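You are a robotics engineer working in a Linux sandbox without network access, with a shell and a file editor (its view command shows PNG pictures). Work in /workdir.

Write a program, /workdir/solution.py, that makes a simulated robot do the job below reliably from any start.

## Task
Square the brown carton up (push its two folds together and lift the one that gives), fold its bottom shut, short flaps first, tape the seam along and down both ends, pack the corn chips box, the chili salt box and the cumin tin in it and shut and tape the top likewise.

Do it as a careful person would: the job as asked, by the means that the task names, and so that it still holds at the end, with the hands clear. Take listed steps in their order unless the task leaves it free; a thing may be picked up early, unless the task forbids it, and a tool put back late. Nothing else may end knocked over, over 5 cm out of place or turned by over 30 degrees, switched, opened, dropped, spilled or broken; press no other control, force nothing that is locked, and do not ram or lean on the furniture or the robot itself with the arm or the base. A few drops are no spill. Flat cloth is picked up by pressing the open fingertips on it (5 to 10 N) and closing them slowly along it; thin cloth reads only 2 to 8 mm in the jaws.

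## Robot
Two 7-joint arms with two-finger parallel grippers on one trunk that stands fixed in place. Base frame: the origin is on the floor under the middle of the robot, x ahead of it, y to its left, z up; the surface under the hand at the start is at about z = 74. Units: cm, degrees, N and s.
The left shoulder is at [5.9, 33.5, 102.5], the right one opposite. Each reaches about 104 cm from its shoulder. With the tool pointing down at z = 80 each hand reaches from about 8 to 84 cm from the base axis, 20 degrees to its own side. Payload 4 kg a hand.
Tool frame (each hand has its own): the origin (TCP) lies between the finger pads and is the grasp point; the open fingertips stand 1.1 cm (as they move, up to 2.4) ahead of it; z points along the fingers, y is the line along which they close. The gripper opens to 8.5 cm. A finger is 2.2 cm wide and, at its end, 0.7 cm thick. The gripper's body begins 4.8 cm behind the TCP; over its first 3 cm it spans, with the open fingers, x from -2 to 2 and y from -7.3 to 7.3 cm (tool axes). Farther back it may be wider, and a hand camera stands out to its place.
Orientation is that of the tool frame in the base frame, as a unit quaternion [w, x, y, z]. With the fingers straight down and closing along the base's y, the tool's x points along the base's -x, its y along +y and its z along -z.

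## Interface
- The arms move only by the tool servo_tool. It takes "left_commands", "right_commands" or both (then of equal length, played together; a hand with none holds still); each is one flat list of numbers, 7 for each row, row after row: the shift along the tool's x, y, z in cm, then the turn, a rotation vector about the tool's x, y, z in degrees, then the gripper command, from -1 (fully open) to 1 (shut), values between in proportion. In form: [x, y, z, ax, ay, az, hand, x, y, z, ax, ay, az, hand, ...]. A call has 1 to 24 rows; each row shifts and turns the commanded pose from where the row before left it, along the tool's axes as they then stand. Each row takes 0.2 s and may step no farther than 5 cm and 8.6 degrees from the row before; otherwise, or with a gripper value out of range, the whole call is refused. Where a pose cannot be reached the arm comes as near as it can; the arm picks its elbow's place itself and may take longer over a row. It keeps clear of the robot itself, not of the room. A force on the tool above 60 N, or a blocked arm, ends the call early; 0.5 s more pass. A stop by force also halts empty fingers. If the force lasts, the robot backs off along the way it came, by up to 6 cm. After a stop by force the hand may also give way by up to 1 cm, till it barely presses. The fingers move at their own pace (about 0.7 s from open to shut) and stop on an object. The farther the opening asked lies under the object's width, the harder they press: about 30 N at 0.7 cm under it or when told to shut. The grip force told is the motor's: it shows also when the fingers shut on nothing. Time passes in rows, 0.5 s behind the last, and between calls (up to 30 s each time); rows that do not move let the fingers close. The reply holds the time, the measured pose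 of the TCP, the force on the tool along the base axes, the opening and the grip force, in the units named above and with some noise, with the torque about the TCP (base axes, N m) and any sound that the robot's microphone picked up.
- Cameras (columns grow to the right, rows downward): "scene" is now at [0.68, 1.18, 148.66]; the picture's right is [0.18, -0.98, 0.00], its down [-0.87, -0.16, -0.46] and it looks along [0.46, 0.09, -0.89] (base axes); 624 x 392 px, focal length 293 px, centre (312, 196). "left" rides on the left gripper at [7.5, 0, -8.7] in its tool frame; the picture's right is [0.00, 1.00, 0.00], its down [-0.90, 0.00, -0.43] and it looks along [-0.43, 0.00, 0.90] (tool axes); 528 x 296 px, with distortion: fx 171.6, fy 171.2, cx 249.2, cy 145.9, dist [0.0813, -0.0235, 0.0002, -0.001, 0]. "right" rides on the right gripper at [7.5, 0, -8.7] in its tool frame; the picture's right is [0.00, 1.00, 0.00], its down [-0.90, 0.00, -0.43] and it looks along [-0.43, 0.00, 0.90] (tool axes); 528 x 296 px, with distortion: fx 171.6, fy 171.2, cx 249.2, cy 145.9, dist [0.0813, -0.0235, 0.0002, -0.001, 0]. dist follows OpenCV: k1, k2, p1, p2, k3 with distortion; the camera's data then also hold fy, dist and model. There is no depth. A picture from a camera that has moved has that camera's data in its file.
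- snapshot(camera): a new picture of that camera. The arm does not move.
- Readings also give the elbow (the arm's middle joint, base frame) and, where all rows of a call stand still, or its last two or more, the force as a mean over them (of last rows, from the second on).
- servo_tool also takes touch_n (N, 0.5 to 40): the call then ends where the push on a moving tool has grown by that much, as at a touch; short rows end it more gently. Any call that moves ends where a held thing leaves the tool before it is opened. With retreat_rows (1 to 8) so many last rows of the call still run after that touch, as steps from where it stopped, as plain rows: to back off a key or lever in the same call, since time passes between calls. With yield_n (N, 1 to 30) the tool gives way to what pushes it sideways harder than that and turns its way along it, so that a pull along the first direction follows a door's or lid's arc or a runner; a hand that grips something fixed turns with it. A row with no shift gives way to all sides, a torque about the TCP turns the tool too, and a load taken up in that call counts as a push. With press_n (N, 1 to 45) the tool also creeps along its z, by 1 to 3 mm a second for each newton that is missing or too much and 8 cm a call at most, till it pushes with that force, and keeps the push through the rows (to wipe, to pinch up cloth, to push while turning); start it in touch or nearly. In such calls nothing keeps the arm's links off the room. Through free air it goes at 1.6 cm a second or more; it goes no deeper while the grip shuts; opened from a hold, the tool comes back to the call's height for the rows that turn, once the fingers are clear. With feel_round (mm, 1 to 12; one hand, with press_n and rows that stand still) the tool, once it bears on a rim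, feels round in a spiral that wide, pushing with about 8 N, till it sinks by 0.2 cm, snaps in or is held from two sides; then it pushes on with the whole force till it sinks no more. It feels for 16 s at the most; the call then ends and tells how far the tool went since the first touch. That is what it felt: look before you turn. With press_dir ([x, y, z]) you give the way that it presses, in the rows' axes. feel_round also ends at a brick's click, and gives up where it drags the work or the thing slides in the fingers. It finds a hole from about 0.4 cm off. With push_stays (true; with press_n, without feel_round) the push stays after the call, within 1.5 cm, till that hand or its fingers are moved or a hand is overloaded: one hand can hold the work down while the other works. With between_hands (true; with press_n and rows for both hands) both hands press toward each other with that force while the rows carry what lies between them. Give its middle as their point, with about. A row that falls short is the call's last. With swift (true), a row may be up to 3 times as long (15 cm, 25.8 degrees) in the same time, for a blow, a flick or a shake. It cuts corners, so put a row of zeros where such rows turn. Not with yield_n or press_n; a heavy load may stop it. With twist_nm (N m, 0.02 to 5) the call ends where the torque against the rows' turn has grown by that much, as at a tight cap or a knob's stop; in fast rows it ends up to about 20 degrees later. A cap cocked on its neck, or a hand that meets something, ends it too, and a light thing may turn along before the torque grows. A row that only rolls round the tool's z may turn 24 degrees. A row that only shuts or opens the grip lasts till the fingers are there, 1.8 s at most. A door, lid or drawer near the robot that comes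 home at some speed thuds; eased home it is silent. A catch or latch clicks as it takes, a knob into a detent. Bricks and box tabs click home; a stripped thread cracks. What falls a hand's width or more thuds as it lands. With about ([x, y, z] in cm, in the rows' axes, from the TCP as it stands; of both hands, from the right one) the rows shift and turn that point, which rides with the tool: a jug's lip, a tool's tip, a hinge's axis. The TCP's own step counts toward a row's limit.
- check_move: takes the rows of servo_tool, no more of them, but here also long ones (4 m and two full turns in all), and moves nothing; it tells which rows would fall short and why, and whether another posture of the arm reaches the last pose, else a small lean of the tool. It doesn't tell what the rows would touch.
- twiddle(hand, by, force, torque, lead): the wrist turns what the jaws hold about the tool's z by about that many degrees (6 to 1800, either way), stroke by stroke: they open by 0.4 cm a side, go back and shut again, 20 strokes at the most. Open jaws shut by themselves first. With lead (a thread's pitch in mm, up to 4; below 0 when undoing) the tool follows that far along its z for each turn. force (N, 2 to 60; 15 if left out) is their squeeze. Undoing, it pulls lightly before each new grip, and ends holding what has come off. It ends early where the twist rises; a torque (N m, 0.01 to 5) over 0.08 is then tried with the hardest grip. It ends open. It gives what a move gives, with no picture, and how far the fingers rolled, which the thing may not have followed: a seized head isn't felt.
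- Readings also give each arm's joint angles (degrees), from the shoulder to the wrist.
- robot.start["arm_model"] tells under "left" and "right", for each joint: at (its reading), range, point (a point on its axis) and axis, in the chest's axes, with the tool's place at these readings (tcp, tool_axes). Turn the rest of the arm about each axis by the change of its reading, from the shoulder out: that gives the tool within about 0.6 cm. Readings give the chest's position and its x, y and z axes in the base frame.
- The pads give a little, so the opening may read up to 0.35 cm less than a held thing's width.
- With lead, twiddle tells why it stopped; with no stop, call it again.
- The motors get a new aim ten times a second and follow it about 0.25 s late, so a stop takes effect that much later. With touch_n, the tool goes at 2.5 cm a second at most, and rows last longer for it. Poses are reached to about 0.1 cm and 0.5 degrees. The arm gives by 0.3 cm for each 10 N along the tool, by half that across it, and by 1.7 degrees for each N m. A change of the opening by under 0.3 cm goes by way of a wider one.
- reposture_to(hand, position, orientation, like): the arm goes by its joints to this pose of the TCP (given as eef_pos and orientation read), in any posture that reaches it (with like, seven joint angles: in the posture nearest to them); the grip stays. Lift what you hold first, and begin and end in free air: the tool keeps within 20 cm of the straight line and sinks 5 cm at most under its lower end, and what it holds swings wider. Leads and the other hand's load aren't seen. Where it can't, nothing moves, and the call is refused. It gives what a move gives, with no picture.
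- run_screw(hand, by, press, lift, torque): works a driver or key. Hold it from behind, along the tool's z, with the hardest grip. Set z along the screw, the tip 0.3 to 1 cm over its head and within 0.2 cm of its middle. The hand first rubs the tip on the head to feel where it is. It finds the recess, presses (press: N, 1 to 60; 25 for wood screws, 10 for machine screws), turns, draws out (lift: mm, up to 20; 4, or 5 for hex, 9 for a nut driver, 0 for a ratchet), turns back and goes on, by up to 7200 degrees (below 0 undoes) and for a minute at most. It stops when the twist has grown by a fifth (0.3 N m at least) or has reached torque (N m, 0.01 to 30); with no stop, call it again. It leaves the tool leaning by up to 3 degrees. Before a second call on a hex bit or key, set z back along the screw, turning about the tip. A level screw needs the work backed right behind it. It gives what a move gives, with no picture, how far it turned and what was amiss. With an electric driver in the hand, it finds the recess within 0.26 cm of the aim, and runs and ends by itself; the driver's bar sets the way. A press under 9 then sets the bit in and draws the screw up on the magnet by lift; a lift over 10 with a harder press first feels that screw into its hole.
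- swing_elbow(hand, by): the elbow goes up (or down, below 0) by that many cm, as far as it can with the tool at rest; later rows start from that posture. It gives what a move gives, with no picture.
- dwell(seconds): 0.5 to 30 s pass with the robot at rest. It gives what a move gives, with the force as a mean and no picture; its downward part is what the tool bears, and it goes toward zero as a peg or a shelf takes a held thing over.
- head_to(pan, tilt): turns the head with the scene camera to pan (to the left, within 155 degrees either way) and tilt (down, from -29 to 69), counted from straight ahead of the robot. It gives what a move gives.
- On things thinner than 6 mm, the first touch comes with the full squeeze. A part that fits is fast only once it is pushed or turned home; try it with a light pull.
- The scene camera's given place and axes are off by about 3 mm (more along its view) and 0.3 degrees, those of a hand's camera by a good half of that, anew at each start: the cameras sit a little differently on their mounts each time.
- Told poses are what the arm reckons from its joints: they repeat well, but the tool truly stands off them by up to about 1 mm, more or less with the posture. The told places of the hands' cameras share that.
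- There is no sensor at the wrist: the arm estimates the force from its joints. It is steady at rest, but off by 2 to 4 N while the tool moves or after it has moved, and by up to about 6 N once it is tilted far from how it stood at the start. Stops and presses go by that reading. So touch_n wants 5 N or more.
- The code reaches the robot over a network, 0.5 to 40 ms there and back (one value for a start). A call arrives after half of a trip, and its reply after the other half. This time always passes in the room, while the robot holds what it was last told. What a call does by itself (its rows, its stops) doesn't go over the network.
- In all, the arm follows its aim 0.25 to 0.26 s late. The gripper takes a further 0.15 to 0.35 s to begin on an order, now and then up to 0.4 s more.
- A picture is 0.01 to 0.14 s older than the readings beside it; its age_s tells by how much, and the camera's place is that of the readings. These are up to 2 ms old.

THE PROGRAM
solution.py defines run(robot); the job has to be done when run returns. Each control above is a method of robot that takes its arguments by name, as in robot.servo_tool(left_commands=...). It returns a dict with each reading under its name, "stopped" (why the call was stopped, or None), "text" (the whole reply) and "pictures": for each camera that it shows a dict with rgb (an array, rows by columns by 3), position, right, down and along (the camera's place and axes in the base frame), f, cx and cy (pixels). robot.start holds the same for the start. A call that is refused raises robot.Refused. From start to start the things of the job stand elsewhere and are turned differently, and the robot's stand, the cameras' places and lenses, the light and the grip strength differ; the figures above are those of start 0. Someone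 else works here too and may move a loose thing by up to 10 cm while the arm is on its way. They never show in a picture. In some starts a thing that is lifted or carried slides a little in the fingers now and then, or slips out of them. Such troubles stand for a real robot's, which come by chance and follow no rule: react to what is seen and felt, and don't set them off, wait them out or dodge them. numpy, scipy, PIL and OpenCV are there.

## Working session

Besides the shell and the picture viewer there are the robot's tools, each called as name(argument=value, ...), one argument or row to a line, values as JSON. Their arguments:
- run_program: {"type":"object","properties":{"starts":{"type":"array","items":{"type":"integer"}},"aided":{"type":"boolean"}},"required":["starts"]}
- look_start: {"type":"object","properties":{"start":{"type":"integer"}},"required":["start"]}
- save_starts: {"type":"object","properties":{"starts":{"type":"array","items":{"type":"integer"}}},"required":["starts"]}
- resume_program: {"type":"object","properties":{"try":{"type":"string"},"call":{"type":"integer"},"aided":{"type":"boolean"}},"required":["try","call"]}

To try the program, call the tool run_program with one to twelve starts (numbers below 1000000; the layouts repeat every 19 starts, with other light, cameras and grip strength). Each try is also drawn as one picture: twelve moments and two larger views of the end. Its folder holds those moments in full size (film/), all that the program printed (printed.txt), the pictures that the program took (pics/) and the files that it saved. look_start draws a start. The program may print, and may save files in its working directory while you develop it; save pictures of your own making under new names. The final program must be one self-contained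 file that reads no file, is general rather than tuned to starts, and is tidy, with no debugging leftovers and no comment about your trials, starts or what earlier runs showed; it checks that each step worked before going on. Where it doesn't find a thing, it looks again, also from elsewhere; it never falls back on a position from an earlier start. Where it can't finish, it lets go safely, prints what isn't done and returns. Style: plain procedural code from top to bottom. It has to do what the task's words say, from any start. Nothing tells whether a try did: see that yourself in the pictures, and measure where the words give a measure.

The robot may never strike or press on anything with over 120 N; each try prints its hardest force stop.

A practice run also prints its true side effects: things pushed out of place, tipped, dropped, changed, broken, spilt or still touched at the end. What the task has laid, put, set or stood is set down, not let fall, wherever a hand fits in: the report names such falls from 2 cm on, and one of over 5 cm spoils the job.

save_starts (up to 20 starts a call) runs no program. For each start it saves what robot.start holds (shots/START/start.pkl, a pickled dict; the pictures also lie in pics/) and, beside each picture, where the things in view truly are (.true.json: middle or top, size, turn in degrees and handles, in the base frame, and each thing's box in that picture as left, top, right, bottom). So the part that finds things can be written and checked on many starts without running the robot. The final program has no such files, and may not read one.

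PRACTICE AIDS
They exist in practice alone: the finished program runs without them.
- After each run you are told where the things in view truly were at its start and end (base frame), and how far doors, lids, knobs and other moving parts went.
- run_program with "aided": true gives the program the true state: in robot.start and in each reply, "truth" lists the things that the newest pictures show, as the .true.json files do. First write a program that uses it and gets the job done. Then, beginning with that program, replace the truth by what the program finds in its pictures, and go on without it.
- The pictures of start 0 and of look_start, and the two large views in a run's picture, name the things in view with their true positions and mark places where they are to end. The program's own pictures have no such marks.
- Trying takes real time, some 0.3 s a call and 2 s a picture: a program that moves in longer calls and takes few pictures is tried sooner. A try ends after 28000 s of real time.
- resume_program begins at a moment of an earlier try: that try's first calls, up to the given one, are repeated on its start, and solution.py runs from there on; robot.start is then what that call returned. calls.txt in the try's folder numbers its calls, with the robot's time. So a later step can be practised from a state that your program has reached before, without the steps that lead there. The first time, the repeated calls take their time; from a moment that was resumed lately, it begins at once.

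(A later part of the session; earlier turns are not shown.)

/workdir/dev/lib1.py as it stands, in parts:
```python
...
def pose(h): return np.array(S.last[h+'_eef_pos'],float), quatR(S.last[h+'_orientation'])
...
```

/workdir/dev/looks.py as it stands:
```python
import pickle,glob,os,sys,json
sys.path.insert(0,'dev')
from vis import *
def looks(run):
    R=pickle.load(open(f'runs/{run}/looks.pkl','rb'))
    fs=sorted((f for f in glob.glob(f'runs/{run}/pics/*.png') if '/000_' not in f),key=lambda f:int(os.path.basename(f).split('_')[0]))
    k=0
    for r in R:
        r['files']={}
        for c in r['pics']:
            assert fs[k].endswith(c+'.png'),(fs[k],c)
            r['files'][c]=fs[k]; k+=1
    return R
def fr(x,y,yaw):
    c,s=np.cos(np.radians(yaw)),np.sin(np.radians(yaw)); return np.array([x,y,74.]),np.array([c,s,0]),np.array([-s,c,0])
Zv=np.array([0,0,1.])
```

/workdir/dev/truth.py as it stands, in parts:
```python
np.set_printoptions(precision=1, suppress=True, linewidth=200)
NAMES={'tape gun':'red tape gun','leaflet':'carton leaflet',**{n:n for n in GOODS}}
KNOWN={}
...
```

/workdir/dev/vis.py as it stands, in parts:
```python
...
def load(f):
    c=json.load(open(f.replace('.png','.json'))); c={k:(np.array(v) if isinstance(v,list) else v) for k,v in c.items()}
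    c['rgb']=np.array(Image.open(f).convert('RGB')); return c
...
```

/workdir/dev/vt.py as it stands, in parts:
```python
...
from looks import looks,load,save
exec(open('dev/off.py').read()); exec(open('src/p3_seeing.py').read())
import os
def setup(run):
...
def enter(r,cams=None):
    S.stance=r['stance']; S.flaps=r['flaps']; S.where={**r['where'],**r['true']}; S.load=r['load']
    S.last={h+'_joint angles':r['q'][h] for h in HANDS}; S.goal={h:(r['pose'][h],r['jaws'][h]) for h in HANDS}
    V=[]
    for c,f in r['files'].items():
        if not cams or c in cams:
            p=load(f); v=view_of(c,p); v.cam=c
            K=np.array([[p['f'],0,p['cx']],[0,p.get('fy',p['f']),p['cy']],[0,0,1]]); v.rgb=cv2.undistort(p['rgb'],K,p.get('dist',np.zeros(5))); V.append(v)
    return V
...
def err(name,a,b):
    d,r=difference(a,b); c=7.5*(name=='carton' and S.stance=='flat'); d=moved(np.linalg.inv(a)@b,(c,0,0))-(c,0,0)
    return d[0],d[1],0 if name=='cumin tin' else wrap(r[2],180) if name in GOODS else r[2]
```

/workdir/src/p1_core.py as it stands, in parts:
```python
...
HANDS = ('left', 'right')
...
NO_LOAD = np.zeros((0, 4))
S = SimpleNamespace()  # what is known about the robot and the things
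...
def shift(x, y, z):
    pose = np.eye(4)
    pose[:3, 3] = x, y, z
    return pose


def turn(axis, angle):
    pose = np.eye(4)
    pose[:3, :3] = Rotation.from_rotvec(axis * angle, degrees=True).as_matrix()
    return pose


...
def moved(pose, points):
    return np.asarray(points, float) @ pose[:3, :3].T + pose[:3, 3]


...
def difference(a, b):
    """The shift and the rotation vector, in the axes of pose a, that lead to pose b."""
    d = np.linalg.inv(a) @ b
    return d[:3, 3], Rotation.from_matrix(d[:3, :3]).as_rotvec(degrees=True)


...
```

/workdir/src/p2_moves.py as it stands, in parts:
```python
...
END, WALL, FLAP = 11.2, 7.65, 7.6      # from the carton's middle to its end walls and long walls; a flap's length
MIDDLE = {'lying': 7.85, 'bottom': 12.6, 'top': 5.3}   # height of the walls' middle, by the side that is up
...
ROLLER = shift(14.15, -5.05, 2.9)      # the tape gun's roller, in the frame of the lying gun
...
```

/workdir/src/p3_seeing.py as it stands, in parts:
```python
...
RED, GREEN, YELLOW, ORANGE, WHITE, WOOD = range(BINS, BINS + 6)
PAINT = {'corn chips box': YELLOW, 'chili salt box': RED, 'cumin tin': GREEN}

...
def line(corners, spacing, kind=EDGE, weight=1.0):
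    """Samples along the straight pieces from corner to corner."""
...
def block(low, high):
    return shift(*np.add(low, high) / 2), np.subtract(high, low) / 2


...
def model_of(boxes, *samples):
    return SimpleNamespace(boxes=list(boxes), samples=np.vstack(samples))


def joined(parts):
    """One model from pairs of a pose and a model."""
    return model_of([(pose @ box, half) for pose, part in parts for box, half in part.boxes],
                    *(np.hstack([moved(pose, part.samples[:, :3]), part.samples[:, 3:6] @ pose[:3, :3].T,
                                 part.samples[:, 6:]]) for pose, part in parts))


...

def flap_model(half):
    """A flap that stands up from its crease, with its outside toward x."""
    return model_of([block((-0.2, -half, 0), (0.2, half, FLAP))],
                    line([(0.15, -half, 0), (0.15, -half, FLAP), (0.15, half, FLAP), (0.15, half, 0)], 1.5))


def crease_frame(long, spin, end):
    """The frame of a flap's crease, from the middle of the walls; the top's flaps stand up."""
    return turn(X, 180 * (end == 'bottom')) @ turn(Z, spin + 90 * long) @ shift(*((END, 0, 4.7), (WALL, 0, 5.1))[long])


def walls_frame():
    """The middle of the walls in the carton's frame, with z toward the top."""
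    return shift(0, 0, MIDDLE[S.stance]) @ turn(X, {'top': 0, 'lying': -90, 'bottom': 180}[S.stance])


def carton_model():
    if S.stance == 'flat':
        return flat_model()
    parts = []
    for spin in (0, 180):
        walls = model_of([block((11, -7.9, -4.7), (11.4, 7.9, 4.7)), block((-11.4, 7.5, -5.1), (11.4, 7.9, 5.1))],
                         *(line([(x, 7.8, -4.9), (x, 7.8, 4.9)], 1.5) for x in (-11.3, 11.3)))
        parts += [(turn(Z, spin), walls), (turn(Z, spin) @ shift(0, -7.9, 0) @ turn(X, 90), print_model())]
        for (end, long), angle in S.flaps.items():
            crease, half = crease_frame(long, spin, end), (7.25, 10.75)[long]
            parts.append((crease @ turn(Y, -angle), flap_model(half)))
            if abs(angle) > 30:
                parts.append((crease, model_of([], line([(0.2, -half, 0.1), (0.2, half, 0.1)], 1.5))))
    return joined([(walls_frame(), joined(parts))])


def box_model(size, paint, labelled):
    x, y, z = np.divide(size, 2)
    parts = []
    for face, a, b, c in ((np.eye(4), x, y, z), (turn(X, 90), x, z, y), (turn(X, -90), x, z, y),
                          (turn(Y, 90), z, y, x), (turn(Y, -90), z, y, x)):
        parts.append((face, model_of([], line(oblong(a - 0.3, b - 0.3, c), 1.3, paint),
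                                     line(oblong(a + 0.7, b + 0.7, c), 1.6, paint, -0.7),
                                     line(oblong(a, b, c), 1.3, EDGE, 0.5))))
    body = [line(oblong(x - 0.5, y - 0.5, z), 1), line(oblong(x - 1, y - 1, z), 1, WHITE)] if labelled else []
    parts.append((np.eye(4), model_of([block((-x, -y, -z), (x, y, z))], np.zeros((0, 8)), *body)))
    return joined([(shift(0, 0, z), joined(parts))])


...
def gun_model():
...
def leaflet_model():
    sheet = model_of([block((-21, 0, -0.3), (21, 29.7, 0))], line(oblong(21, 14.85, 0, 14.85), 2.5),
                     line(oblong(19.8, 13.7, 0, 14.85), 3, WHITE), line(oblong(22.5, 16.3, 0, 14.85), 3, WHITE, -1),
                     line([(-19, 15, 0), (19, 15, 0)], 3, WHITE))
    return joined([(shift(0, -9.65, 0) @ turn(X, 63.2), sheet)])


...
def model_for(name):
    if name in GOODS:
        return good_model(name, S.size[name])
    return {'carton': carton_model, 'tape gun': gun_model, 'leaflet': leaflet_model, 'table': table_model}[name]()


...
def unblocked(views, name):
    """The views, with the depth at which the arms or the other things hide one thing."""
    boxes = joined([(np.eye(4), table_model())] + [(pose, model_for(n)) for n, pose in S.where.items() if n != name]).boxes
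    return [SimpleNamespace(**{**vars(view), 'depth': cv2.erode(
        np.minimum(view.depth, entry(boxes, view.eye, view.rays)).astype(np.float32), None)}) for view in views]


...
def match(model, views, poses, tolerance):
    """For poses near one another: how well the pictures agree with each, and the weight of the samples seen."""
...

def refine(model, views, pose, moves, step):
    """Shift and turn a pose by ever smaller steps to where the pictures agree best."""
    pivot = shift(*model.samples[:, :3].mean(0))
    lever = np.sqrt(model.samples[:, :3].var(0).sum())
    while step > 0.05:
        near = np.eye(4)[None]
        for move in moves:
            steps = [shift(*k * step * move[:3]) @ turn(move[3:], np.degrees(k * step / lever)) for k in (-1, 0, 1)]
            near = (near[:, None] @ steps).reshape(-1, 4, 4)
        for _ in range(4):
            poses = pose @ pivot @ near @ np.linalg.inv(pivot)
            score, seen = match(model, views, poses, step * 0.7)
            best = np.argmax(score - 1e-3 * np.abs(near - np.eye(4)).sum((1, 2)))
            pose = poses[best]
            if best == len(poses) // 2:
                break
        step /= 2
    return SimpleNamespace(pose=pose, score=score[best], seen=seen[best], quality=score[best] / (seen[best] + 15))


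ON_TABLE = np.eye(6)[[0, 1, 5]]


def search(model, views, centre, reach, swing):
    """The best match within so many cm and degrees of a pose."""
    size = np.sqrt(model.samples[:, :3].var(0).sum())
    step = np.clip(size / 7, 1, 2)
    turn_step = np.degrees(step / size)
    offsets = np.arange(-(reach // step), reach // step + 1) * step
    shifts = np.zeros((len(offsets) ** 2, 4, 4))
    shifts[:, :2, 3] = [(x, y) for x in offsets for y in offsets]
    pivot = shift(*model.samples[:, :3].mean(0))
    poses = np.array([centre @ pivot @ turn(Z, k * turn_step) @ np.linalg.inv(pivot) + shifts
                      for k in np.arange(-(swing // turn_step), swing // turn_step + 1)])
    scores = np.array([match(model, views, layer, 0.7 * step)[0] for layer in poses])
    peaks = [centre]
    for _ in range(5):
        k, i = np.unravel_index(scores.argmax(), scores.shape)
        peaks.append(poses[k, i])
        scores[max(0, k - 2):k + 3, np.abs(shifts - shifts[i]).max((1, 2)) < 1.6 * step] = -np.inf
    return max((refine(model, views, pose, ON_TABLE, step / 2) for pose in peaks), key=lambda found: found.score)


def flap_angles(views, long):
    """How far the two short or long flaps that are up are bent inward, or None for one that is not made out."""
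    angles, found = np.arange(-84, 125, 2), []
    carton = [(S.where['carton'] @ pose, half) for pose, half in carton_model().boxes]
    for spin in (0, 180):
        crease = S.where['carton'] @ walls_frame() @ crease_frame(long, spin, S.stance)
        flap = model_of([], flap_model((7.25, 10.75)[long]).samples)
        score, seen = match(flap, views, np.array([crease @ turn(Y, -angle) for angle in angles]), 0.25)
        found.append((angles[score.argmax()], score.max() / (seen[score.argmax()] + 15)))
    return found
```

```bash
cd /workdir; python3 - <<'E'
import pickle,numpy as np
np.set_printoptions(precision=2,suppress=True,linewidth=200)
O=pickle.load(open('/tmp/o1.pkl','rb'))+pickle.load(open('/tmp/o2.pkl','rb'))
for o in O:
    if o['name'] in('carton','leaflet','tape gun') and (np.hypot(*o['e'][:2])>(1.5 if o['name']!='carton' else .6) or abs(o['e'][2])>(8 if o['name']!='carton' else 2)):
        print(o['run'][-2:],o['i'],o['tag'][:12],o['stance'][0],o['name'][:4],np.array(o['e']).round(1),f"q{o['q']:.2f} s{o['seen']:.0f} | loc",np.array(o['le']).round(1),f"q{o['lq']:.2f} s{o['lseen']:.0f}")
for o in O:
    if o['name']=='flap' and o['run'][-2:] in('30','25') and (o['tag']=='bent' or o['tag']=='locate carton' and o['i']%3==0): print(o['run'][-2:],o['i'],o['tag'][:4],o['stance'][0],'long' if o['long'] else 'short',o['true'],[(int(a),round(float(q),2)) for a,q in o['found']])
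E
```

```text
30 4 locate carto f leaf [-1.3  1.7  3.1] q0.34 s82 | loc [-0.1  1.6  2.6] q0.35 s77
30 5 locate carto f leaf [ 0.5  2.4 -0.2] q0.52 s118 | loc [ 0.1  0.9 -0.5] q0.43 s120
30 6 locate carto f tape [ -6.9   6.  -11.6] q0.09 s2 | loc [ 0.  -0.1 -3.6] q0.05 s1
30 10 locate carto l tape [ 0.6  0.2 -9.2] q0.49 s124 | loc [ 0.7 -0.4 -0. ] q0.49 s123
30 21 taped b cart [ 0.1  2.4 -0.5] q0.19 s304 | loc [-0.   0.4 -0.9] q0.24 s306
30 25 locate carto b cart [0.  2.4 0.3] q0.24 s476 | loc [0.1 0.2 0.9] q0.27 s602
30 26 locate carto l tape [  0.6   0.6 -16.2] q0.48 s123 | loc [ 0.7 -0.3 -1.4] q0.48 s123
30 27 locate carto l leaf [0.2 1.7 1.8] q0.42 s85 | loc [0.2 1.7 1.8] q0.42 s85
30 28 locate carto t tape [  0.2   1.  -23.8] q0.45 s47 | loc [ 0.5 -0.2 -7.7] q0.43 s49
30 48 taped t cart [0.1 2.4 0.9] q0.22 s285 | loc [ 0.   0.4 -0.3] q0.21 s289
30 49 locate tape  t cart [0.1 2.3 1. ] q0.19 s452 | loc [0.  0.  0.3] q0.31 s448
21 1 locate carto f leaf [ 0.9  2.9 -1.6] q0.48 s58 | loc [0.7 2.  2.1] q0.39 s56
21 4 locate carto l cart [ 0.2  0.6 -0.1] q0.40 s325 | loc [ 0.2  0.6 -0. ] q0.40 s328
21 7 locate carto l leaf [ 0.1  1.7 -2.4] q0.35 s280 | loc [ 0.1  1.7 -2.1] q0.35 s280
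21 8 locate carto b cart [ 0.   0.6 -1. ] q0.43 s417 | loc [0.  0.4 1. ] q0.41 s421
21 17 locate carto b leaf [ 1.   3.1 -1.6] q0.51 s64 | loc [0.4 2.4 1.4] q0.50 s67
29 2 locate carto f tape [-1.4  0.9  4.5] q0.35 s28 | loc [-0.9  0.9  5. ] q0.37 s28
29 6 locate carto l leaf [ -1.1  -1.9 -12.6] q0.12 s7 | loc [-0.1  1.5 -1.6] q0.14 s2
29 7 locate carto l leaf [ 0.4  2.2 -1.1] q0.47 s89 | loc [0.3 1.4 2.5] q0.46 s88
29 24 taped b leaf [-0.4  1.8  4.2] q0.47 s78 | loc [-0.5  1.4  3.7] q0.47 s76
29 24 taped b cart [ 0.1  2.4 -0.1] q0.20 s302 | loc [0.2 0.1 0.3] q0.31 s305
25 1 locate carto f tape [ 6.9  6.8 24.7] q0.02 s64 | loc [0. 0. 0.] q0.00 s0
25 2 locate carto f tape [-9.4  4.8 -5. ] q0.04 s15 | loc [0. 0. 0.] q0.00 s0
25 4 locate carto l leaf [ 2.4  0.8 -0. ] q0.49 s48 | loc [-1.3  0.9  0.2] q0.43 s52
25 7 locate carto l tape [ 0.1 -0.8  8.4] q0.45 s78 | loc [ 0.1 -0.8  8.2] q0.45 s78
25 20 locate carto b cart [0.6 2.4 0.2] q0.24 s457 | loc [0.2 0.1 0. ] q0.29 s456
25 22 locate carto b cart [0.1 2.1 0.2] q0.27 s476 | loc [ 0.1 -0.1 -0.3] q0.27 s611
25 23 locate carto l tape [ -0.5   0.5 -13.2] q0.45 s85 | loc [-0.3 -0.3 -0.5] q0.43 s87
25 45 taped t cart [-0.   2.6 -0.5] q0.27 s279 | loc [ 0.2  0.  -0.7] q0.23 s280
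28 0 survey f cart [ 0.8  0.7 -0.5] q0.48 s248 | loc [ 0.8  0.8 -0.3] q0.48 s250
28 1 locate carto f leaf [2.1 0.8 6. ] q0.33 s113 | loc [ 1.2  1.  -0.2] q0.48 s112
28 2 locate carto f leaf [2.6 0.5 0.2] q0.43 s83 | loc [1.2 0.5 0.2] q0.46 s82
28 3 locate carto f leaf [2.1 2.6 3.5] q0.40 s98 | loc [ 0.7  1.1 -1.4] q0.28 s95
28 4 locate carto l cart [0.9 0.7 0.5] q0.37 s311 | loc [0.9 0.7 0.3] q0.38 s311
28 7 locate carto l cart [0.7 0.4 0.4] q0.33 s543 | loc [0.7 0.4 0.5] q0.33 s543
28 12 bent b cart [0.1 0.5 2.7] q0.34 s359 | loc [0.1 0.9 0.6] q0.42 s361
28 21 taped b cart [ 0.2  0.9 -0.3] q0.25 s307 | loc [ 0.2  0.9 -0.3] q0.24 s306
28 22 locate tape  b cart [0.3 0.9 0. ] q0.23 s315 | loc [0.3 0.9 0. ] q0.23 s315
30 12 loca b short [-0.0, 0.0] [(0, 0.52), (0, 0.47)]
30 12 loca b long [0.0, 0.1] [(-4, 0.42), (4, 0.55)]
30 15 bent b short [90.8, 93.9] [(96, 0.3), (98, 0.53)]
30 15 bent b long [0.0, 0.1] [(-2, 0.62), (2, 0.58)]
30 17 bent b short [90.5, 93.7] [(104, 0.16), (26, 0.28)]
30 17 bent b long [53.2, 53.2] [(76, 0.48), (58, 0.55)]
30 24 loca b short [91.1, 93.6] [(20, 0.38), (0, 0.24)]
30 24 loca b long [90.4, 90.3] [(54, 0.28), (54, 0.41)]
30 30 loca t short [1.4, 1.4] [(0, 0.42), (0, 0.46)]
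30 30 loca t long [1.2, 0.9] [(0, 0.58), (4, 0.46)]
30 32 bent t short [1.4, 1.4] [(2, 0.53), (2, 0.41)]
30 32 bent t long [-28.5, -30.4] [(-32, 0.61), (-30, 0.45)]
30 39 loca t short [1.3, 1.4] [(0, 0.33), (0, 0.41)]
30 39 loca t long [-28.3, -30.1] [(-38, 0.51), (-22, 0.39)]
30 42 bent t short [92.9, 92.0] [(94, 0.48), (96, 0.58)]
30 42 bent t long [-28.3, -30.1] [(-30, 0.68), (-26, 0.55)]
30 44 bent t short [92.8, 91.8] [(24, 0.2), (28, 0.3)]
30 44 bent t long [53.0, 53.3] [(78, 0.45), (56, 0.56)]
25 9 loca b short [0.0, 0.0] [(-2, 0.47), (6, 0.52)]
25 9 loca b long [0.0, 0.1] [(4, 0.53), (-2, 0.55)]
25 12 bent b short [90.2, 93.3] [(94, 0.37), (94, 0.52)]
25 12 bent b long [0.0, 0.1] [(-2, 0.48), (2, 0.51)]
25 14 bent b short [90.0, 93.1] [(106, 0.2), (26, 0.33)]
25 14 bent b long [53.2, 53.1] [(76, 0.52), (56, 0.53)]
25 21 loca b short [91.7, 93.0] [(16, 0.25), (4, 0.18)]
25 21 loca b long [90.4, 90.4] [(52, 0.24), (52, 0.58)]
25 27 loca t short [1.4, 1.4] [(0, 0.34), (2, 0.46)]
25 27 loca t long [0.9, 1.0] [(6, 0.47), (-2, 0.45)]
25 29 bent t short [1.4, 1.4] [(0, 0.54), (2, 0.46)]
25 29 bent t long [-58.7, -55.7] [(-56, 0.6), (-58, 0.73)]
25 36 loca t short [1.4, 1.4] [(90, 0.22), (4, 0.41)]
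25 36 loca t long [-58.2, -55.5] [(-60, 0.44), (-60, 0.67)]
25 39 bent t short [89.3, 92.2] [(94, 0.47), (96, 0.6)]
25 39 bent t long [-58.2, -55.4] [(-60, 0.35), (-62, 0.47)]
25 41 bent t short [89.2, 91.8] [(98, 0.22), (94, 0.21)]
25 41 bent t long [49.8, 50.5] [(78, 0.52), (52, 0.55)]
```

```bash
cd /workdir; python3 - <<'E'
import re
s=open('src/p3_seeing.py').read()
s=s.replace('''def flap_model(half):
    """A flap that stands up from its crease, with its outside toward x."""
    return model_of([block((-0.2, -half, 0), (0.2, half, FLAP))],
                    line([(0.15, -half, 0), (0.15, -half, FLAP), (0.15, half, FLAP), (0.15, half, 0)], 1.5))
''','''def flap_model(half, bent, taped):
    """A flap that stands up from its crease, with its outside toward x."""
    rim = [(0.15, half, 0), (0.15, -half, 0), (0.15, -half, FLAP), (0.15, half, FLAP)]
    edges = [rim[:2]] * bent + [rim[1:3], rim[::3]] + [rim[2:]] * (not taped)
    return model_of([block((-0.2, -half, 0), (0.2, half, FLAP))], *(line(ends, 1.5) for ends in edges))
''')
s=s.replace('''def crease_frame(long, spin, end):
    """The frame of a flap's crease, from the middle of the walls; the top's flaps stand up."""
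    return turn(X, 180 * (end == 'bottom')) @ turn(Z, spin + 90 * long) @ shift(*((END, 0, 4.7), (WALL, 0, 5.1))[long])


def walls_frame():
    """The middle of the walls in the carton's frame, with z toward the top."""
    return shift(0, 0, MIDDLE[S.stance]) @ turn(X, {'top': 0, 'lying': -90, 'bottom': 180}[S.stance])


''','')
a=s.index("        for (end, long), angle in S.flaps.items():"); b=s.index("def box_model")
s=s[:a]+'''    for (end, long, spin), angle in S.flaps.items():
        crease = turn(X, 180 * (end == 'bottom')) @ turn(Z, spin + 90 * long) @ shift(*((END, 0, 4.7), (WALL, 0, 5.1))[long])
        parts.append((crease @ turn(Y, -angle), flap_model((7.25, 10.75)[long], abs(angle) > 30, long and end in S.taped)))
    rolled = turn(X, {'top': 0, 'lying': -90, 'bottom': 180}[S.stance])
    return joined([(shift(0, 0, MIDDLE[S.stance]) @ rolled, joined(parts))])


def tape_model():
    """The tape on the seam, from the middle of the lid."""
    return model_of([], *(line([(-11, y, 0), (11, y, 0)], 1, ORANGE, weight)
                          for y, weight in ((-5.5, -1), (-0.8, 1), (0.8, 1), (5.5, -1))))


'''+s[b:]
s=s.replace('''def refine(model, views, pose, moves, step):
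    """Shift and turn a pose by ever smaller steps to where the pictures agree best."""
    pivot = shift(*model.samples[:, :3].mean(0))
    lever = np.sqrt(model.samples[:, :3].var(0).sum())
''','''def refine(model, views, pose, step, moves=(0, 1, 5), pivot=None):
    """Shift and turn a pose by ever smaller steps to where the pictures agree best.

    The moves are numbered: 0 to 2 shift along the thing's axes, 3 to 5 turn it about them.
    """
    pivot = shift(*(model.samples[:, :3].mean(0) if pivot is None else pivot))
    lever = np.sqrt(((model.samples[:, :3] - pivot[:3, 3]) ** 2).sum(1).mean())
''').replace("for move in moves:","for move in np.eye(6)[list(moves)]:").replace("ON_TABLE = np.eye(6)[[0, 1, 5]]\n\n\n","").replace("pose, ON_TABLE, step / 2","pose, step / 2")
s=s[:s.index("def flap_angles")]+'''def flap_angle(views, flap):
    """The angle at which the pictures show one of the flaps."""
    def agreement(angle):
        S.flaps[flap] = angle
        return match(carton_model(), views, S.where['carton'][None], 0.3)[0][0] - abs(angle - expected) / 20

    expected = S.flaps[flap]
    S.flaps[flap] = max(range(-80, 116, 4), key=agreement)
    return S.flaps[flap]
'''
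s=s.replace("shift(0, -9.65, 0) @ turn(X, 63.2)","shift(0, -9.25, 0) @ turn(X, 63.2)")
open('src/p3_seeing.py','w').write(s)
s=open('dev/vt.py').read()
s=s.replace("S.flaps=r['flaps'];","S.flaps={(*k,sp):a for k,a in r['flaps'].items() for sp in (0,180)}; S.taped={e for e in('top','bottom') if r['flaps'][e,1]==90};")
open('dev/vt.py','w').write(s)
E
cat > /tmp/v2.py <<'E'
exec(open('dev/vt.py').read())
rng=np.random.default_rng(0); out=[]
A=lambda x,n=1:np.array(x).round(n)
for run in sys.argv[1:]:
  R=setup(run)
  for i,r in enumerate(R):
    for e in ('bottom','top'):
        a=[r['truth'][n]['now'] for n in (f'brown carton {w} {e} flap' for w in ('front','back')) if n in r['truth']]
        if a and r['flaps'][e,1]<0 and r['tag']!='bent': r['flaps'][e,1]=np.mean(a)
    tag=f"{run[-2:]} {i} {r['tag'].replace('locate ','')[:6]} {r['stance'][0]}"
    if len(r['load']['right']) and 'red tape gun' in r['truth']:
        V=enter({**r,'load':{h:NO_LOAD for h in HANDS}},['right']); G0=r['pose']['right']@np.linalg.inv(r['grip'])
        f=refine(gun_model(),V,G0@np.linalg.inv(ROLLER),.8,(0,2,4,5),(-4.85,-1.8,3.2)); G=f.pose@ROLLER
        print('GUN',tag,'true centre in fit',A(moved(np.linalg.inv(f.pose),r['truth']['red tape gun']['centre'])-(0,0,2.9),2),'roller vs nominal',*(A(x) for x in difference(G0,G)),f'q{f.quality:.2f} s{f.seen:.0f}')
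    if r['tag']=='grip': continue
    n=r['tag'][7:] if r['tag'][:6]=='locate' else 'carton'
    if n not in r['true']: continue
    V=unblocked(enter(r),n); T=r['true'][n]; M=model_for(n)
    c=shift(*rng.uniform(-8,8,2),0)@T@turn(Z,rng.uniform(-20,20))
    f=search(M,V,c,12,0 if n=='cumin tin' else 30); h=refine(M,V[1:],f.pose,.3); s=refine(M,V[:1],f.pose,.5)
    print('FIT',tag,A(err(n,T,f.pose)),f'q{f.quality:.2f} hand',A(err(n,T,h.pose)),f'q{h.quality:.2f} s{h.seen:.0f} scene',A(err(n,T,s.pose)),f'q{s.quality:.2f} s{s.seen:.0f}','BAD'*int(np.hypot(*err(n,T,h.pose)[:2])>.45 or abs(err(n,T,h.pose)[2])>1.6))
    if r['tag']=='bent':
        S.where['carton']=h.pose
        for long in (0,1):
            tr=[r['truth'].get(f'brown carton {w} {r["stance"]} flap',{}).get('now') for w in (('right','left'),('back','front'))[long]]
            print('FLAP',tag,long,tr,[flap_angle(V,(r['stance'],long,sp)) for sp in (0,180)])
    if r['tag']=='taped' or r['tag']=='bent' and r['flaps'][r['stance'],1]==52:
        print('TAPE',tag,A(match(tape_model(),V,(h.pose@shift(0,0,MIDDLE[S.stance]+5.3))[None],.3)).ravel())
E
time (OMP_NUM_THREADS=1 python3 /tmp/v2.py 051_start30 051_start21 051_start29 >/tmp/o1 & OMP_NUM_THREADS=1 python3 /tmp/v2.py 051_start25 051_start28 >/tmp/o2; wait); cat /tmp/o1 /tmp/o2 | grep -E "BAD|GUN|FLAP|TAPE" | sort -s -k1,1; grep -c FIT /tmp/o1 /tmp/o2
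```

```text
FIT 25 21 carton b [ 0.2 -0.1 -1.3] q0.45 hand [ 0.1 -0.  -1.6] q0.49 s207 scene [ 0.  -0.5  0.5] q0.52 s163 BAD
FLAP 30 15 bent b 0 [90.8, 93.9] [96, 100]
FLAP 30 15 bent b 1 [0.0, 0.1] [0, 0]
FLAP 30 17 bent b 0 [90.5, 93.7] [104, 104]
FLAP 30 17 bent b 1 [53.2, 53.2] [56, 56]
FLAP 30 32 bent t 0 [1.4, 1.4] [4, 0]
FLAP 30 32 bent t 1 [-28.5, -30.4] [-32, -32]
FLAP 25 12 bent b 0 [90.2, 93.3] [96, 96]
FLAP 25 12 bent b 1 [0.0, 0.1] [0, 0]
FLAP 25 14 bent b 0 [90.0, 93.1] [108, 108]
FLAP 25 14 bent b 1 [53.2, 53.1] [52, 52]
FLAP 25 29 bent t 0 [1.4, 1.4] [4, 4]
FLAP 25 29 bent t 1 [-58.7, -55.7] [-52, -60]
GUN 30 2 grip f true centre in fit [-0.2  -0.03 -0.06] roller vs nominal [ 0.1 -0.  -5. ] [ 0.  16.5 -0. ] q0.66 s165
GUN 30 19 grip b true centre in fit [-0.16 -0.11  0.19] roller vs nominal [ 0.4  0.  -0.7] [ 0.  2. -0.] q0.74 s212
GUN 30 20 carton b true centre in fit [-0.37 -0.02  0.1 ] roller vs nominal [ 0.5 -0.  -0.9] [0.  2.6 0. ] q0.71 s213
GUN 30 21 taped b true centre in fit [-0.31 -0.01  0.03] roller vs nominal [ 0.4 -0.2 -0.5] [-0.   1.3 -0.7] q0.71 s208
GUN 25 16 grip b true centre in fit [-0.05 -0.09  0.05] roller vs nominal [ 0.2  0.2 -0.1] [0.  0.7 0.7] q0.72 s204
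GUN 25 17 carton b true centre in fit [-0.57 -0.05  0.19] roller vs nominal [ 0.4  0.2 -1.2] [0.  3.3 0.7] q0.71 s212
GUN 25 18 taped b true centre in fit [-0.45 -0.1   0.09] roller vs nominal [ 0.4  0.2 -0.9] [0.  2.6 0.7] q0.71 s212
TAPE 30 17 bent b [-42.8 161. ]
TAPE 30 21 taped b [ 36.3 110. ]
TAPE 25 14 bent b [-43.6 159. ]
TAPE 25 18 taped b [ 38.5 109. ]
/tmp/o1:31
/tmp/o2:27Traceback (most recent call last):
  File "/tmp/v2.py", line 18, in <module>
    V=unblocked(enter(r),n); T=r['true'][n]; M=model_for(n)
  File "<string>", line 235, in unblocked
  File "<string>", line 158, in model_for
  File "<string>", line 91, in carton_model
  File "<string>", line 77, in flap_model
TypeError: can't multiply sequence by non-int of type 'numpy.bool'
Traceback (most recent call last):
  File "/tmp/v2.py", line 18, in <module>
    V=unblocked(enter(r),n); T=r['true'][n]; M=model_for(n)
  File "<string>", line 235, in unblocked
  File "<string>", line 158, in model_for
  File "<string>", line 91, in carton_model
  File "<string>", line 77, in flap_model
TypeError: can't multiply sequence by non-int of type 'numpy.bool'

real	0m40.658s
user	1m13.043s
sys	0m1.363s
```

```bash
cd /workdir; python3 - <<'E'
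s=open('src/p3_seeing.py').read()
s=s.replace("edges = [rim[:2]] * bent + [rim[1:3], rim[::3]] + [rim[2:]] * (not taped)","edges = [ends for ends, shown in ((rim[:2], bent), (rim[1:3], True), (rim[2:], not taped), (rim[::3], True)) if shown]")
open('src/p3_seeing.py','w').write(s)
s=open('/tmp/v2.py').read()
s+='''        B=model_of([],tape_model().samples,*(line([(-10,y,0),(10,y,0)],1) for y in (-2.4,2.4)))
        if r['tag']=='taped': b=refine(B,V[1:2],h.pose@shift(0,0,MIDDLE[S.stance]+5.3),.8,(1,5)); print('TAPE  band',A(difference(h.pose,b.pose)[0][1],2),A(difference(h.pose,b.pose)[1][2]),A(b.quality,2))
'''
open('/tmp/v2.py','w').write(s)
E
time (OMP_NUM_THREADS=1 python3 /tmp/v2.py 051_start30 051_start21 051_start29 >/tmp/o1 & OMP_NUM_THREADS=1 python3 /tmp/v2.py 051_start25 051_start28 051_start20 >/tmp/o2; wait); cat /tmp/o1 /tmp/o2 | grep -E "BAD|GUN|TAPE|FLAP.* t " | sed 's/true centre in fit.*roller/roller/'| sort -s -k1,1; grep -c FIT /tmp/o1 /tmp/o2
```

```text
FIT 21 8 carton b [ 0.1  0.7 -0.8] q0.43 hand [ 0.1  0.7 -0.8] q0.37 s253 scene [ 0.2  0.8 -0.6] q0.56 s165 BAD
FIT 21 15 tape g b [ 0.   0.1 -2.7] q0.50 hand [ 0.   0.1 -2.1] q0.54 s284 scene [ 0.8 -0.2 -2.2] q0.53 s178 BAD
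FIT 29 0 survey f [ 0.3  0.  -0.4] q0.68 hand [ 0.5 -0.  -1.1] q0.65 s50 scene [ 0.4 -0.  -0.2] q0.64 s171 BAD
FIT 29 10 set b [ 0.2 -0.2  0.2] q0.46 hand [-0.2 -0.2  2.1] q0.58 s112 scene [ 0.3  0.2 -0.3] q0.60 s173 BAD
FIT 29 13 set b [ 0.1  0.  -1.2] q0.46 hand [-0.3  0.3 -1.2] q0.55 s118 scene [ 0.3  0.2 -0.7] q0.60 s173 BAD
FIT 29 21 tape g b [ 0.3 -0.1 -0.2] q0.47 hand [ 0.2  0.1 -2.3] q0.47 s426 scene [ 0.3 -0.6 -2. ] q0.55 s164 BAD
FIT 25 21 carton b [ 0.2 -0.1 -1.3] q0.45 hand [ 0.1 -0.  -1.6] q0.49 s207 scene [ 0.  -0.5  0.5] q0.52 s163 BAD
FIT 25 39 bent t [0.7 0.2 0.2] q0.42 hand [0.7 0.2 0.2] q0.44 s338 scene [ 0.4 -0.6  0.5] q0.63 s99 BAD
FIT 25 42 tape g t [0.  0.4 0.1] q0.52 hand [0.1 0.5 1.2] q0.53 s222 scene [-0.2  0.1 -1.8] q0.49 s180 BAD
FIT 25 46 tape g t [0.  0.4 1.4] q0.51 hand [ 0.   0.5 -0.3] q0.57 s256 scene [-0.  -0.1 -0.5] q0.50 s183 BAD
FIT 20 7 carton l [ 0.8 -0.   0.9] q0.49 hand [ 0.8 -0.   0.9] q0.42 s157 scene [ 0.6 -0.4  0.1] q0.68 s180 BAD
FIT 20 9 carton b [ 0.3  0.  -2.6] q0.31 hand [-0.  0. -2.] q0.46 s180 scene [ 0.5 -0.4  0.2] q0.61 s184 BAD
FIT 20 21 carton b [-0.2  0.1  1.4] q0.41 hand [-0.2  0.1  1.7] q0.55 s213 scene [0.6 0.  0.5] q0.45 s161 BAD
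FIT 20 23 carton b [ 0.3 -0.3 -0.2] q0.13 hand [-0.   0.1 -2. ] q0.04 s338 scene [ 0.4 -0.4 -0.2] q0.47 s163 BAD
FIT 20 25 carton l [ 0.1  0.1 -3.4] q0.36 hand [-0.   0.1 -2.7] q0.39 s272 scene [ 0.7 -0.2  0.1] q0.55 s163 BAD
FIT 20 26 carton t [-2.4 -6.6  2.2] q0.00 hand [-2.4 -6.6  2.2] q0.01 s147 scene [-4. -7.  1.] q0.13 s150 BAD
FIT 20 28 carton t [-0.2  2.9  0.9] q0.11 hand [-0.5  3.9  5.1] q0.05 s120 scene [ 0.3  2.9 -0.6] q0.25 s150 BAD
FIT 20 29 carton t [0.8 4.2 0. ] q0.03 hand [0.5 4.1 0.4] q0.02 s377 scene [1.2 2.9 0.6] q0.27 s91 BAD
FIT 20 30 bent t [0.8 8.5 1.2] q0.07 hand [ 0.8  8.3 -1.2] q0.02 s383 scene [ 1.   9.2 -0.8] q0.39 s81 BAD
FIT 20 32 set t [ 0.6  3.5 -0. ] q0.23 hand [0.4 3.5 1. ] q0.18 s99 scene [ 0.6  2.5 -0. ] q0.43 s70 BAD
FIT 20 34 set t [0.1 3.9 0.2] q0.11 hand [-0.1  3.9  0.9] q0.10 s210 scene [0.6 4.4 0.2] q0.28 s114 BAD
FIT 20 36 set t [ 0.6  2.6 -0.6] q0.19 hand [-0.3  2.7  0.1] q0.15 s105 scene [ 0.7  1.9 -0.3] q0.34 s61 BAD
FIT 20 37 carton t [ 1.3 -0.8  1.6] q0.09 hand [ 1.  -1.1  1.2] q0.03 s154 scene [ 1.6 -0.8  0.4] q0.27 s118 BAD
FLAP 30 32 bent t 0 [1.4, 1.4] [4, 0]
FLAP 30 32 bent t 1 [-28.5, -30.4] [-32, -32]
FLAP 30 42 bent t 0 [92.9, 92.0] [92, 92]
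FLAP 30 42 bent t 1 [-28.3, -30.1] [-44, -24]
FLAP 30 44 bent t 0 [92.8, 91.8] [104, 104]
FLAP 30 44 bent t 1 [53.0, 53.3] [56, 56]
FLAP 25 29 bent t 0 [1.4, 1.4] [4, 4]
FLAP 25 29 bent t 1 [-58.7, -55.7] [-52, -60]
FLAP 25 39 bent t 0 [89.3, 92.2] [92, 92]
FLAP 25 39 bent t 1 [-58.2, -55.4] [-64, -60]
FLAP 25 41 bent t 0 [89.2, 91.8] [88, 100]
FLAP 25 41 bent t 1 [49.8, 50.5] [52, 52]
FLAP 20 30 bent t 0 [0.7, -0.3] [0, 84]
FLAP 20 30 bent t 1 [1.1, 0.6] [92, -52]
GUN 30 2 grip f roller vs nominal [ 0.1 -0.  -5. ] [ 0.  16.5 -0. ] q0.66 s165
GUN 30 19 grip b roller vs nominal [ 0.4  0.  -0.7] [ 0.  2. -0.] q0.74 s212
GUN 30 20 carton b roller vs nominal [ 0.5 -0.  -0.9] [0.  2.6 0. ] q0.71 s213
GUN 30 21 taped b roller vs nominal [ 0.4 -0.2 -0.5] [-0.   1.3 -0.7] q0.71 s208
GUN 30 46 grip t roller vs nominal [ 0.5  0.  -0.7] [-0.   1.3 -0. ] q0.75 s212
GUN 30 47 carton t roller vs nominal [ 0.4  0.  -0.7] [-0.  2. -0.] q0.73 s212
GUN 30 48 taped t roller vs nominal [ 0.  -0.4 -0.5] [-0.   2.6 -1.3] q0.70 s208
GUN 21 16 grip b roller vs nominal [ 0.5  0.  -1.2] [-0.  2. -0.] q0.73 s210
GUN 21 17 carton b roller vs nominal [ 0.3  0.  -1.2] [-0.   3.3  0. ] q0.69 s213
GUN 29 22 grip b roller vs nominal [ 0.1 -0.4  0.7] [-0.  -2.  -1.3] q0.67 s195
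GUN 29 23 carton b roller vs nominal [ 0.5 -0.2  1.1] [ 0.  -5.3 -0.7] q0.65 s194
GUN 29 24 taped b roller vs nominal [ 0.2 -0.6  0.6] [-0.1 -2.  -2. ] q0.68 s195
GUN 25 16 grip b roller vs nominal [ 0.2  0.2 -0.1] [0.  0.7 0.7] q0.72 s204
GUN 25 17 carton b roller vs nominal [ 0.4  0.2 -1.2] [0.  3.3 0.7] q0.71 s212
GUN 25 18 taped b roller vs nominal [ 0.4  0.2 -0.9] [0.  2.6 0.7] q0.71 s212
GUN 25 43 grip t roller vs nominal [0.2 0.2 0.4] [-0.  -1.3  0.7] q0.71 s200
GUN 25 44 carton t roller vs nominal [0.3 0.2 0.6] [ 0.  -2.   0.7] q0.69 s196
GUN 25 45 taped t roller vs nominal [0.4 0.  0.4] [ 0. -2. -0.] q0.70 s198
GUN 28 16 grip b roller vs nominal [-0.1  0.2 -5.9] [ 0.1 18.5  0.7] q0.63 s180
GUN 28 19 grip b roller vs nominal [ 0.5  0.  -1. ] [ 0.   3.3 -0. ] q0.69 s214
GUN 28 20 carton b roller vs nominal [ 0.6  0.2 -0.9] [0.  2.6 0.7] q0.66 s213
GUN 28 21 taped b roller vs nominal [ 0.5 -0.2 -0.3] [-0.   0.7 -0.7] q0.66 s206
GUN 20 2 grip f roller vs nominal [ 0.7  0.2 -1.3] [0.  2.  0.7] q0.76 s210
GUN 20 17 grip b roller vs nominal [ 0.6  0.2 -1.3] [0.  2.6 0.7] q0.76 s210
GUN 20 18 carton b roller vs nominal [0.  0.2 1.1] [-0.  -4.   0.7] q0.67 s195
GUN 20 19 taped b roller vs nominal [-0.1 -0.   1.7] [-0.  -5.9  0. ] q0.70 s190
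TAPE 30 17 bent b [-42.8 161. ]
TAPE 30 21 taped b [ 36.3 110. ]
TAPE  band 0.0 -0.8 0.4
TAPE 30 44 bent t [-43.7 152. ]
TAPE 30 48 taped t [ 31.6 108. ]
TAPE  band 0.0 -0.8 0.4
TAPE 21 14 bent b [-48.1 162. ]
TAPE 29 20 bent b [-44.5 169. ]
TAPE 29 24 taped b [ 31.6 109. ]
TAPE  band -0.1 -0.0 0.49
TAPE 25 14 bent b [-43.6 159. ]
TAPE 25 18 taped b [ 38.5 109. ]
TAPE  band 0.0 0.0 0.38
TAPE 25 41 bent t [-41.1 149. ]
TAPE 25 45 taped t [ 30.9 107. ]
TAPE  band -0.1 -0.0 0.38
TAPE 28 14 bent b [-41.7 160. ]
TAPE 28 21 taped b [ 29.4 109. ]
TAPE  band 0.2 -0.0 0.35
TAPE 20 15 bent b [-44.8 160. ]
TAPE 20 19 taped b [-23.8 108. ]
TAPE  band 1.3 -0.0 0.23
/tmp/o1:88
/tmp/o2:101
real	2m10.103s
user	3m51.736s
sys	0m2.791s
```

```bash
cd /workdir; sed -n 160,330p src/p3_seeing.py
```

```text
# ---------------------------------------------------------------- seeing

def ramp(value, low, high):
    return np.clip((value - low) / (high - low), 0, 1)


def tones(rgb):
    """How red, how yellow and how bright each pixel is."""
    log = np.log(rgb.astype(np.float32) + 8)
    return log[..., 0] - log[..., 1], log[..., 1] - log[..., 2], log.mean(-1)


def usual_tones(rgb):
    """The tones of the lit wood and card in a picture, which tell the camera's colour cast."""
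    red, yellow, bright = tones(rgb)
    lit = (bright > np.median(bright)) & (yellow > 0.3)
    return [np.median(tone[lit]) for tone in (red, yellow, bright)]


def feature_maps(rgb, usual):
    """For each pixel, how much it looks like an edge of each direction and like each colour."""
    red, yellow, bright = (tone - level for tone, level in zip(tones(rgb), usual))
    channels = np.dstack([np.log(rgb.mean(-1) + 25), 0.8 * yellow * ramp(bright, -1.6, -0.6)]).astype(np.float32)
    down, right = np.mgrid[-7:8, -7:8]
    maps = []
    for angle in np.arange(BINS) * 180 / BINS:
        along, across = right * cosd(angle) + down * sind(angle), down * cosd(angle) - right * sind(angle)
        kernel = across * np.exp(-along ** 2 / 18 - across ** 2 / 1.6)
        slope = cv2.filter2D(channels, -1, kernel / (kernel * across).sum())
        slope = np.hypot(slope[..., 0], slope[..., 1])
        maps.append(slope / (slope + 0.04))
    colours = [ramp(red - 0.6 * yellow, 0.15, 0.45),
               ramp(0.6 * yellow - red, 0.04, 0.16) * ramp(-red, 0.02, 0.08),
               ramp(yellow, 0.15, 0.35) * ramp(-red, -0.17, -0.08),
               ramp(yellow, 0.12, 0.26) * ramp(red, 0.06, 0.14),
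               ramp(-yellow, 0.04, 0.12) * ramp(-red, 0.02, 0.09) * ramp(bright, -0.9, -0.4),
               ramp(yellow, -0.06, 0.02) * ramp(-red, -0.2, -0.12) * ramp(bright, -1.1, -0.6)]
    return np.array(maps + [colour * ramp(bright, -2.1, -1.5) for colour in colours], np.float32)


def view_of(camera, picture):
    """A picture without lens distortion, with its maps and the depth at which the arms block it."""
    lens = np.array([[picture['f'], 0, picture['cx']], [0, picture.get('fy', picture['f']), picture['cy']], [0, 0, 1]])
    rows, columns = picture['rgb'].shape[:2]
    u, v = cv2.initUndistortRectifyMap(lens, np.array(picture.get('dist', [0] * 5), float), None, lens,
                                       (columns, rows), cv2.CV_32FC1)
    rgb = cv2.remap(np.ascontiguousarray(picture['rgb']), u, v, cv2.INTER_CUBIC, borderMode=cv2.BORDER_REPLICATE)
    eye, axes = np.array(picture['position']), np.array([picture[key] for key in ('right', 'down', 'along')])
    down, right = np.mgrid[:rows:4, :columns:4]
    rays = np.dstack([right, down, 1 + 0 * down]) @ np.linalg.inv(lens @ axes).T
    depth = np.where((np.minimum(u, v) > 3) & (u < columns - 4) & (v < rows - 4), 500.0, 0)[::4, ::4]
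    square = (rays * rays).sum(-1, keepdims=True)
    for hand in HANDS:
        balls, radii = resting_balls(hand)
        middle = rays @ (balls[0, 0] - eye).T / square
        half = middle ** 2 - (((balls[0, 0] - eye) ** 2).sum(-1) - (1.15 * radii) ** 2) / square
        front = middle - np.sqrt(np.maximum(half, 0))
        depth = np.minimum(depth, np.where((half > 0) & (front > 1), front, 500).min(-1))
    return SimpleNamespace(eye=eye, matrix=lens @ axes @ shift(*-eye)[:3], f=picture['f'], rays=rays, depth=depth,
                           maps=feature_maps(rgb, S.usual[camera]), levels={}, trust=1 if camera == 'scene' else 1.5)


def entry(boxes, eye, rays):
    """How far along each ray the first of the boxes begins."""
    first = np.full(rays.shape[:-1], np.inf)
    for pose, half in boxes:
        origin, way = (eye - pose[:3, 3]) @ pose[:3, :3], rays @ pose[:3, :3] + 1e-9
        near, far = (-origin / way - half / abs(way)).max(-1), (-origin / way + half / abs(way)).min(-1)
        first = np.minimum(first, np.where((near < far) & (near > 0), near, np.inf))
    return first


def unblocked(views, name):
    """The views, with the depth at which the arms or the other things hide one thing."""
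    boxes = joined([(np.eye(4), table_model())] + [(pose, model_for(n)) for n, pose in S.where.items() if n != name]).boxes
    return [SimpleNamespace(**{**vars(view), 'depth': cv2.erode(
        np.minimum(view.depth, entry(boxes, view.eye, view.rays)).astype(np.float32), None)}) for view in views]


def level(view, pixels):
    """The maps for matching within so many pixels, stacked; clutter scores nothing on average."""
    radius = min((0, 1, 2, 3, 5, 8, 12), key=lambda r: abs(r - pixels))
    if radius not in view.levels:
        size, wide = (2 * radius + 1,) * 2, (4 * radius + 13,) * 2
        edges = [cv2.dilate(layer, np.ones(size, np.uint8)) for layer in view.maps[:BINS]]
        view.levels[radius] = np.vstack([3 * (layer - cv2.blur(layer, wide)) for layer in edges]
                                        + [cv2.blur(layer, size) for layer in view.maps[BINS:]])
    return view.levels[radius]


def in_sight(model, pose, eye):
    """The samples that the thing itself does not hide, and that do not lie before it if they are meant to miss it."""
    eye = moved(np.linalg.inv(pose), eye)
    rays = model.samples[:, :3] - eye
    hit = entry(model.boxes, eye, rays)
    return model.samples[np.where(model.samples[:, 7] < 0, (hit > 1.5) | (abs(hit - 1) < 0.002),
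                                  hit > 1 - 0.5 / np.linalg.norm(rays, axis=1))].astype(np.float32)


def match(model, views, poses, tolerance):
    """For poses near one another: how well the pictures agree with each, and the weight of the samples seen."""
    score, seen = np.zeros((2, len(poses)))
    for view in views:
        samples = in_sight(model, poses[len(poses) // 2], view.eye)
        matrices = (view.matrix @ poses).astype(np.float32)
        (u, v, w), (du, dv, dw) = (np.moveaxis(matrices[..., :3] @ samples[:, i:i + 3].T, 1, 0) for i in (0, 3))
        w = np.maximum(w + matrices[:, 2, 3:], 1e-3)
        u, v = (u + matrices[:, 0, 3:]) / w, (v + matrices[:, 1, 3:]) / w
        free = len(samples) and (cv2.remap(view.depth, u / 4, v / 4, cv2.INTER_NEAREST) > w) & (w > 3)
        if np.any(free):
            direction = np.rint(np.arctan2(dv - v * dw, du - u * dw) * np.float32(BINS / np.pi)) % BINS
            layer = np.where(samples[:, 6] == EDGE, direction, samples[:, 6])
            maps = level(view, tolerance * view.f / w[free].mean())
            values = cv2.remap(maps, u, v + layer * view.maps.shape[1], cv2.INTER_LINEAR)
            score += view.trust * ((values - 0.25 * (samples[:, 7] > 0) * (0.3 + 0.7 * (layer >= BINS))) * free) @ samples[:, 7]
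            seen += view.trust * free @ np.maximum(samples[:, 7], 0)
    return score, seen


def refine(model, views, pose, step, moves=(0, 1, 5), pivot=None):
    """Shift and turn a pose by ever smaller steps to where the pictures agree best.

    The moves are numbered: 0 to 2 shift along the thing's axes, 3 to 5 turn it about them.
    """
    pivot = shift(*(model.samples[:, :3].mean(0) if pivot is None else pivot))
    lever = np.sqrt(((model.samples[:, :3] - pivot[:3, 3]) ** 2).sum(1).mean())
    while step > 0.05:
        near = np.eye(4)[None]
        for move in np.eye(6)[list(moves)]:
            steps = [shift(*k * step * move[:3]) @ turn(move[3:], np.degrees(k * step / lever)) for k in (-1, 0, 1)]
            near = (near[:, None] @ steps).reshape(-1, 4, 4)
        for _ in range(4):
            poses = pose @ pivot @ near @ np.linalg.inv(pivot)
            score, seen = match(model, views, poses, step * 0.7)
            best = np.argmax(score - 1e-3 * np.abs(near - np.eye(4)).sum((1, 2)))
            pose = poses[best]
            if best == len(poses) // 2:
                break
        step /= 2
    return SimpleNamespace(pose=pose, score=score[best], seen=seen[best], quality=score[best] / (seen[best] + 15))


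def search(model, views, centre, reach, swing):
    """The best match within so many cm and degrees of a pose."""
    size = np.sqrt(model.samples[:, :3].var(0).sum())
    step = np.clip(size / 7, 1, 2)
    turn_step = np.degrees(step / size)
    offsets = np.arange(-(reach // step), reach // step + 1) * step
    shifts = np.zeros((len(offsets) ** 2, 4, 4))
    shifts[:, :2, 3] = [(x, y) for x in offsets for y in offsets]
    pivot = shift(*model.samples[:, :3].mean(0))
    poses = np.array([centre @ pivot @ turn(Z, k * turn_step) @ np.linalg.inv(pivot) + shifts
                      for k in np.arange(-(swing // turn_step), swing // turn_step + 1)])
    scores = np.array([match(model, views, layer, 0.7 * step)[0] for layer in poses])
    peaks = [centre]
    for _ in range(5):
        k, i = np.unravel_index(scores.argmax(), scores.shape)
        peaks.append(poses[k, i])
        scores[max(0, k - 2):k + 3, np.abs(shifts - shifts[i]).max((1, 2)) < 1.6 * step] = -np.inf
    return max((refine(model, views, pose, step / 2) for pose in peaks), key=lambda found: found.score)


def flap_angle(views, flap):
    """The angle at which the pictures show one of the flaps."""
    def agreement(angle):
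        S.flaps[flap] = angle
        return match(carton_model(), views, S.where['carton'][None], 0.3)[0][0] - abs(angle - expected) / 20

    expected = S.flaps[flap]
    S.flaps[flap] = max(range(-80, 116, 4), key=agreement)
```

```bash
cd /workdir; python3 - <<'E'
exec(open('dev/vt.py').read())
for run,i in (('051_start30',2),('051_start28',16),('051_start20',2),('051_start29',22)):
    r=looks(run)[i]; print(run,np.degrees(np.arcsin(r['grip'][0,2])))
E
grep -n -B3 -A3 -E "carried left" runs/051_start25/printed.txt | cut -c1-200 | tail -22; grep -h -o "LEFT.*" runs/05*/printed.txt | cut -c1-140 | sort | uniq -c | sort -rn | head -5; tail -8 runs/051_start29/printed.txt | cut -c1-200; grep -n -B2 -A1 "bent" runs/051_start30/printed.txt | sed -n 10,16p | cut -c1-200
```

```text
051_start30 24.000000000000004
051_start28 24.000000000000004
051_start20 44.0
051_start29 44.0
      1 LEFT stopped in row 5 (left hand): the held thing left the tool; the commanded pose is now the measured o 285
      1 LEFT stopped in row 5 (left hand): the held thing left the tool; the commanded pose is now the measured o 271
      1 LEFT stopped in row 5 (left hand): the held thing left the tool; the commanded pose is now the measured o 258
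      1 LEFT stopped in row 5 (left hand): the held thing left the tool; the commanded pose is now the measured o 254
      1 LEFT stopped in row 5 (left hand): the held thing left the tool; the commanded pose is now the measured o 188
Traceback (most recent call last):
  File "solution.py", line 1267, in guarded
  File "solution.py", line 1337, in whole
  File "solution.py", line 1073, in lay_gun
  File "solution.py", line 470, in take_up
<run_path>.Failed: the arms find no way to their places

FAILED #339 t599 [36.0 1.3 86.6] y-126 t90 wL91 [-1  0 -2] [ 0  0 -3] 
```

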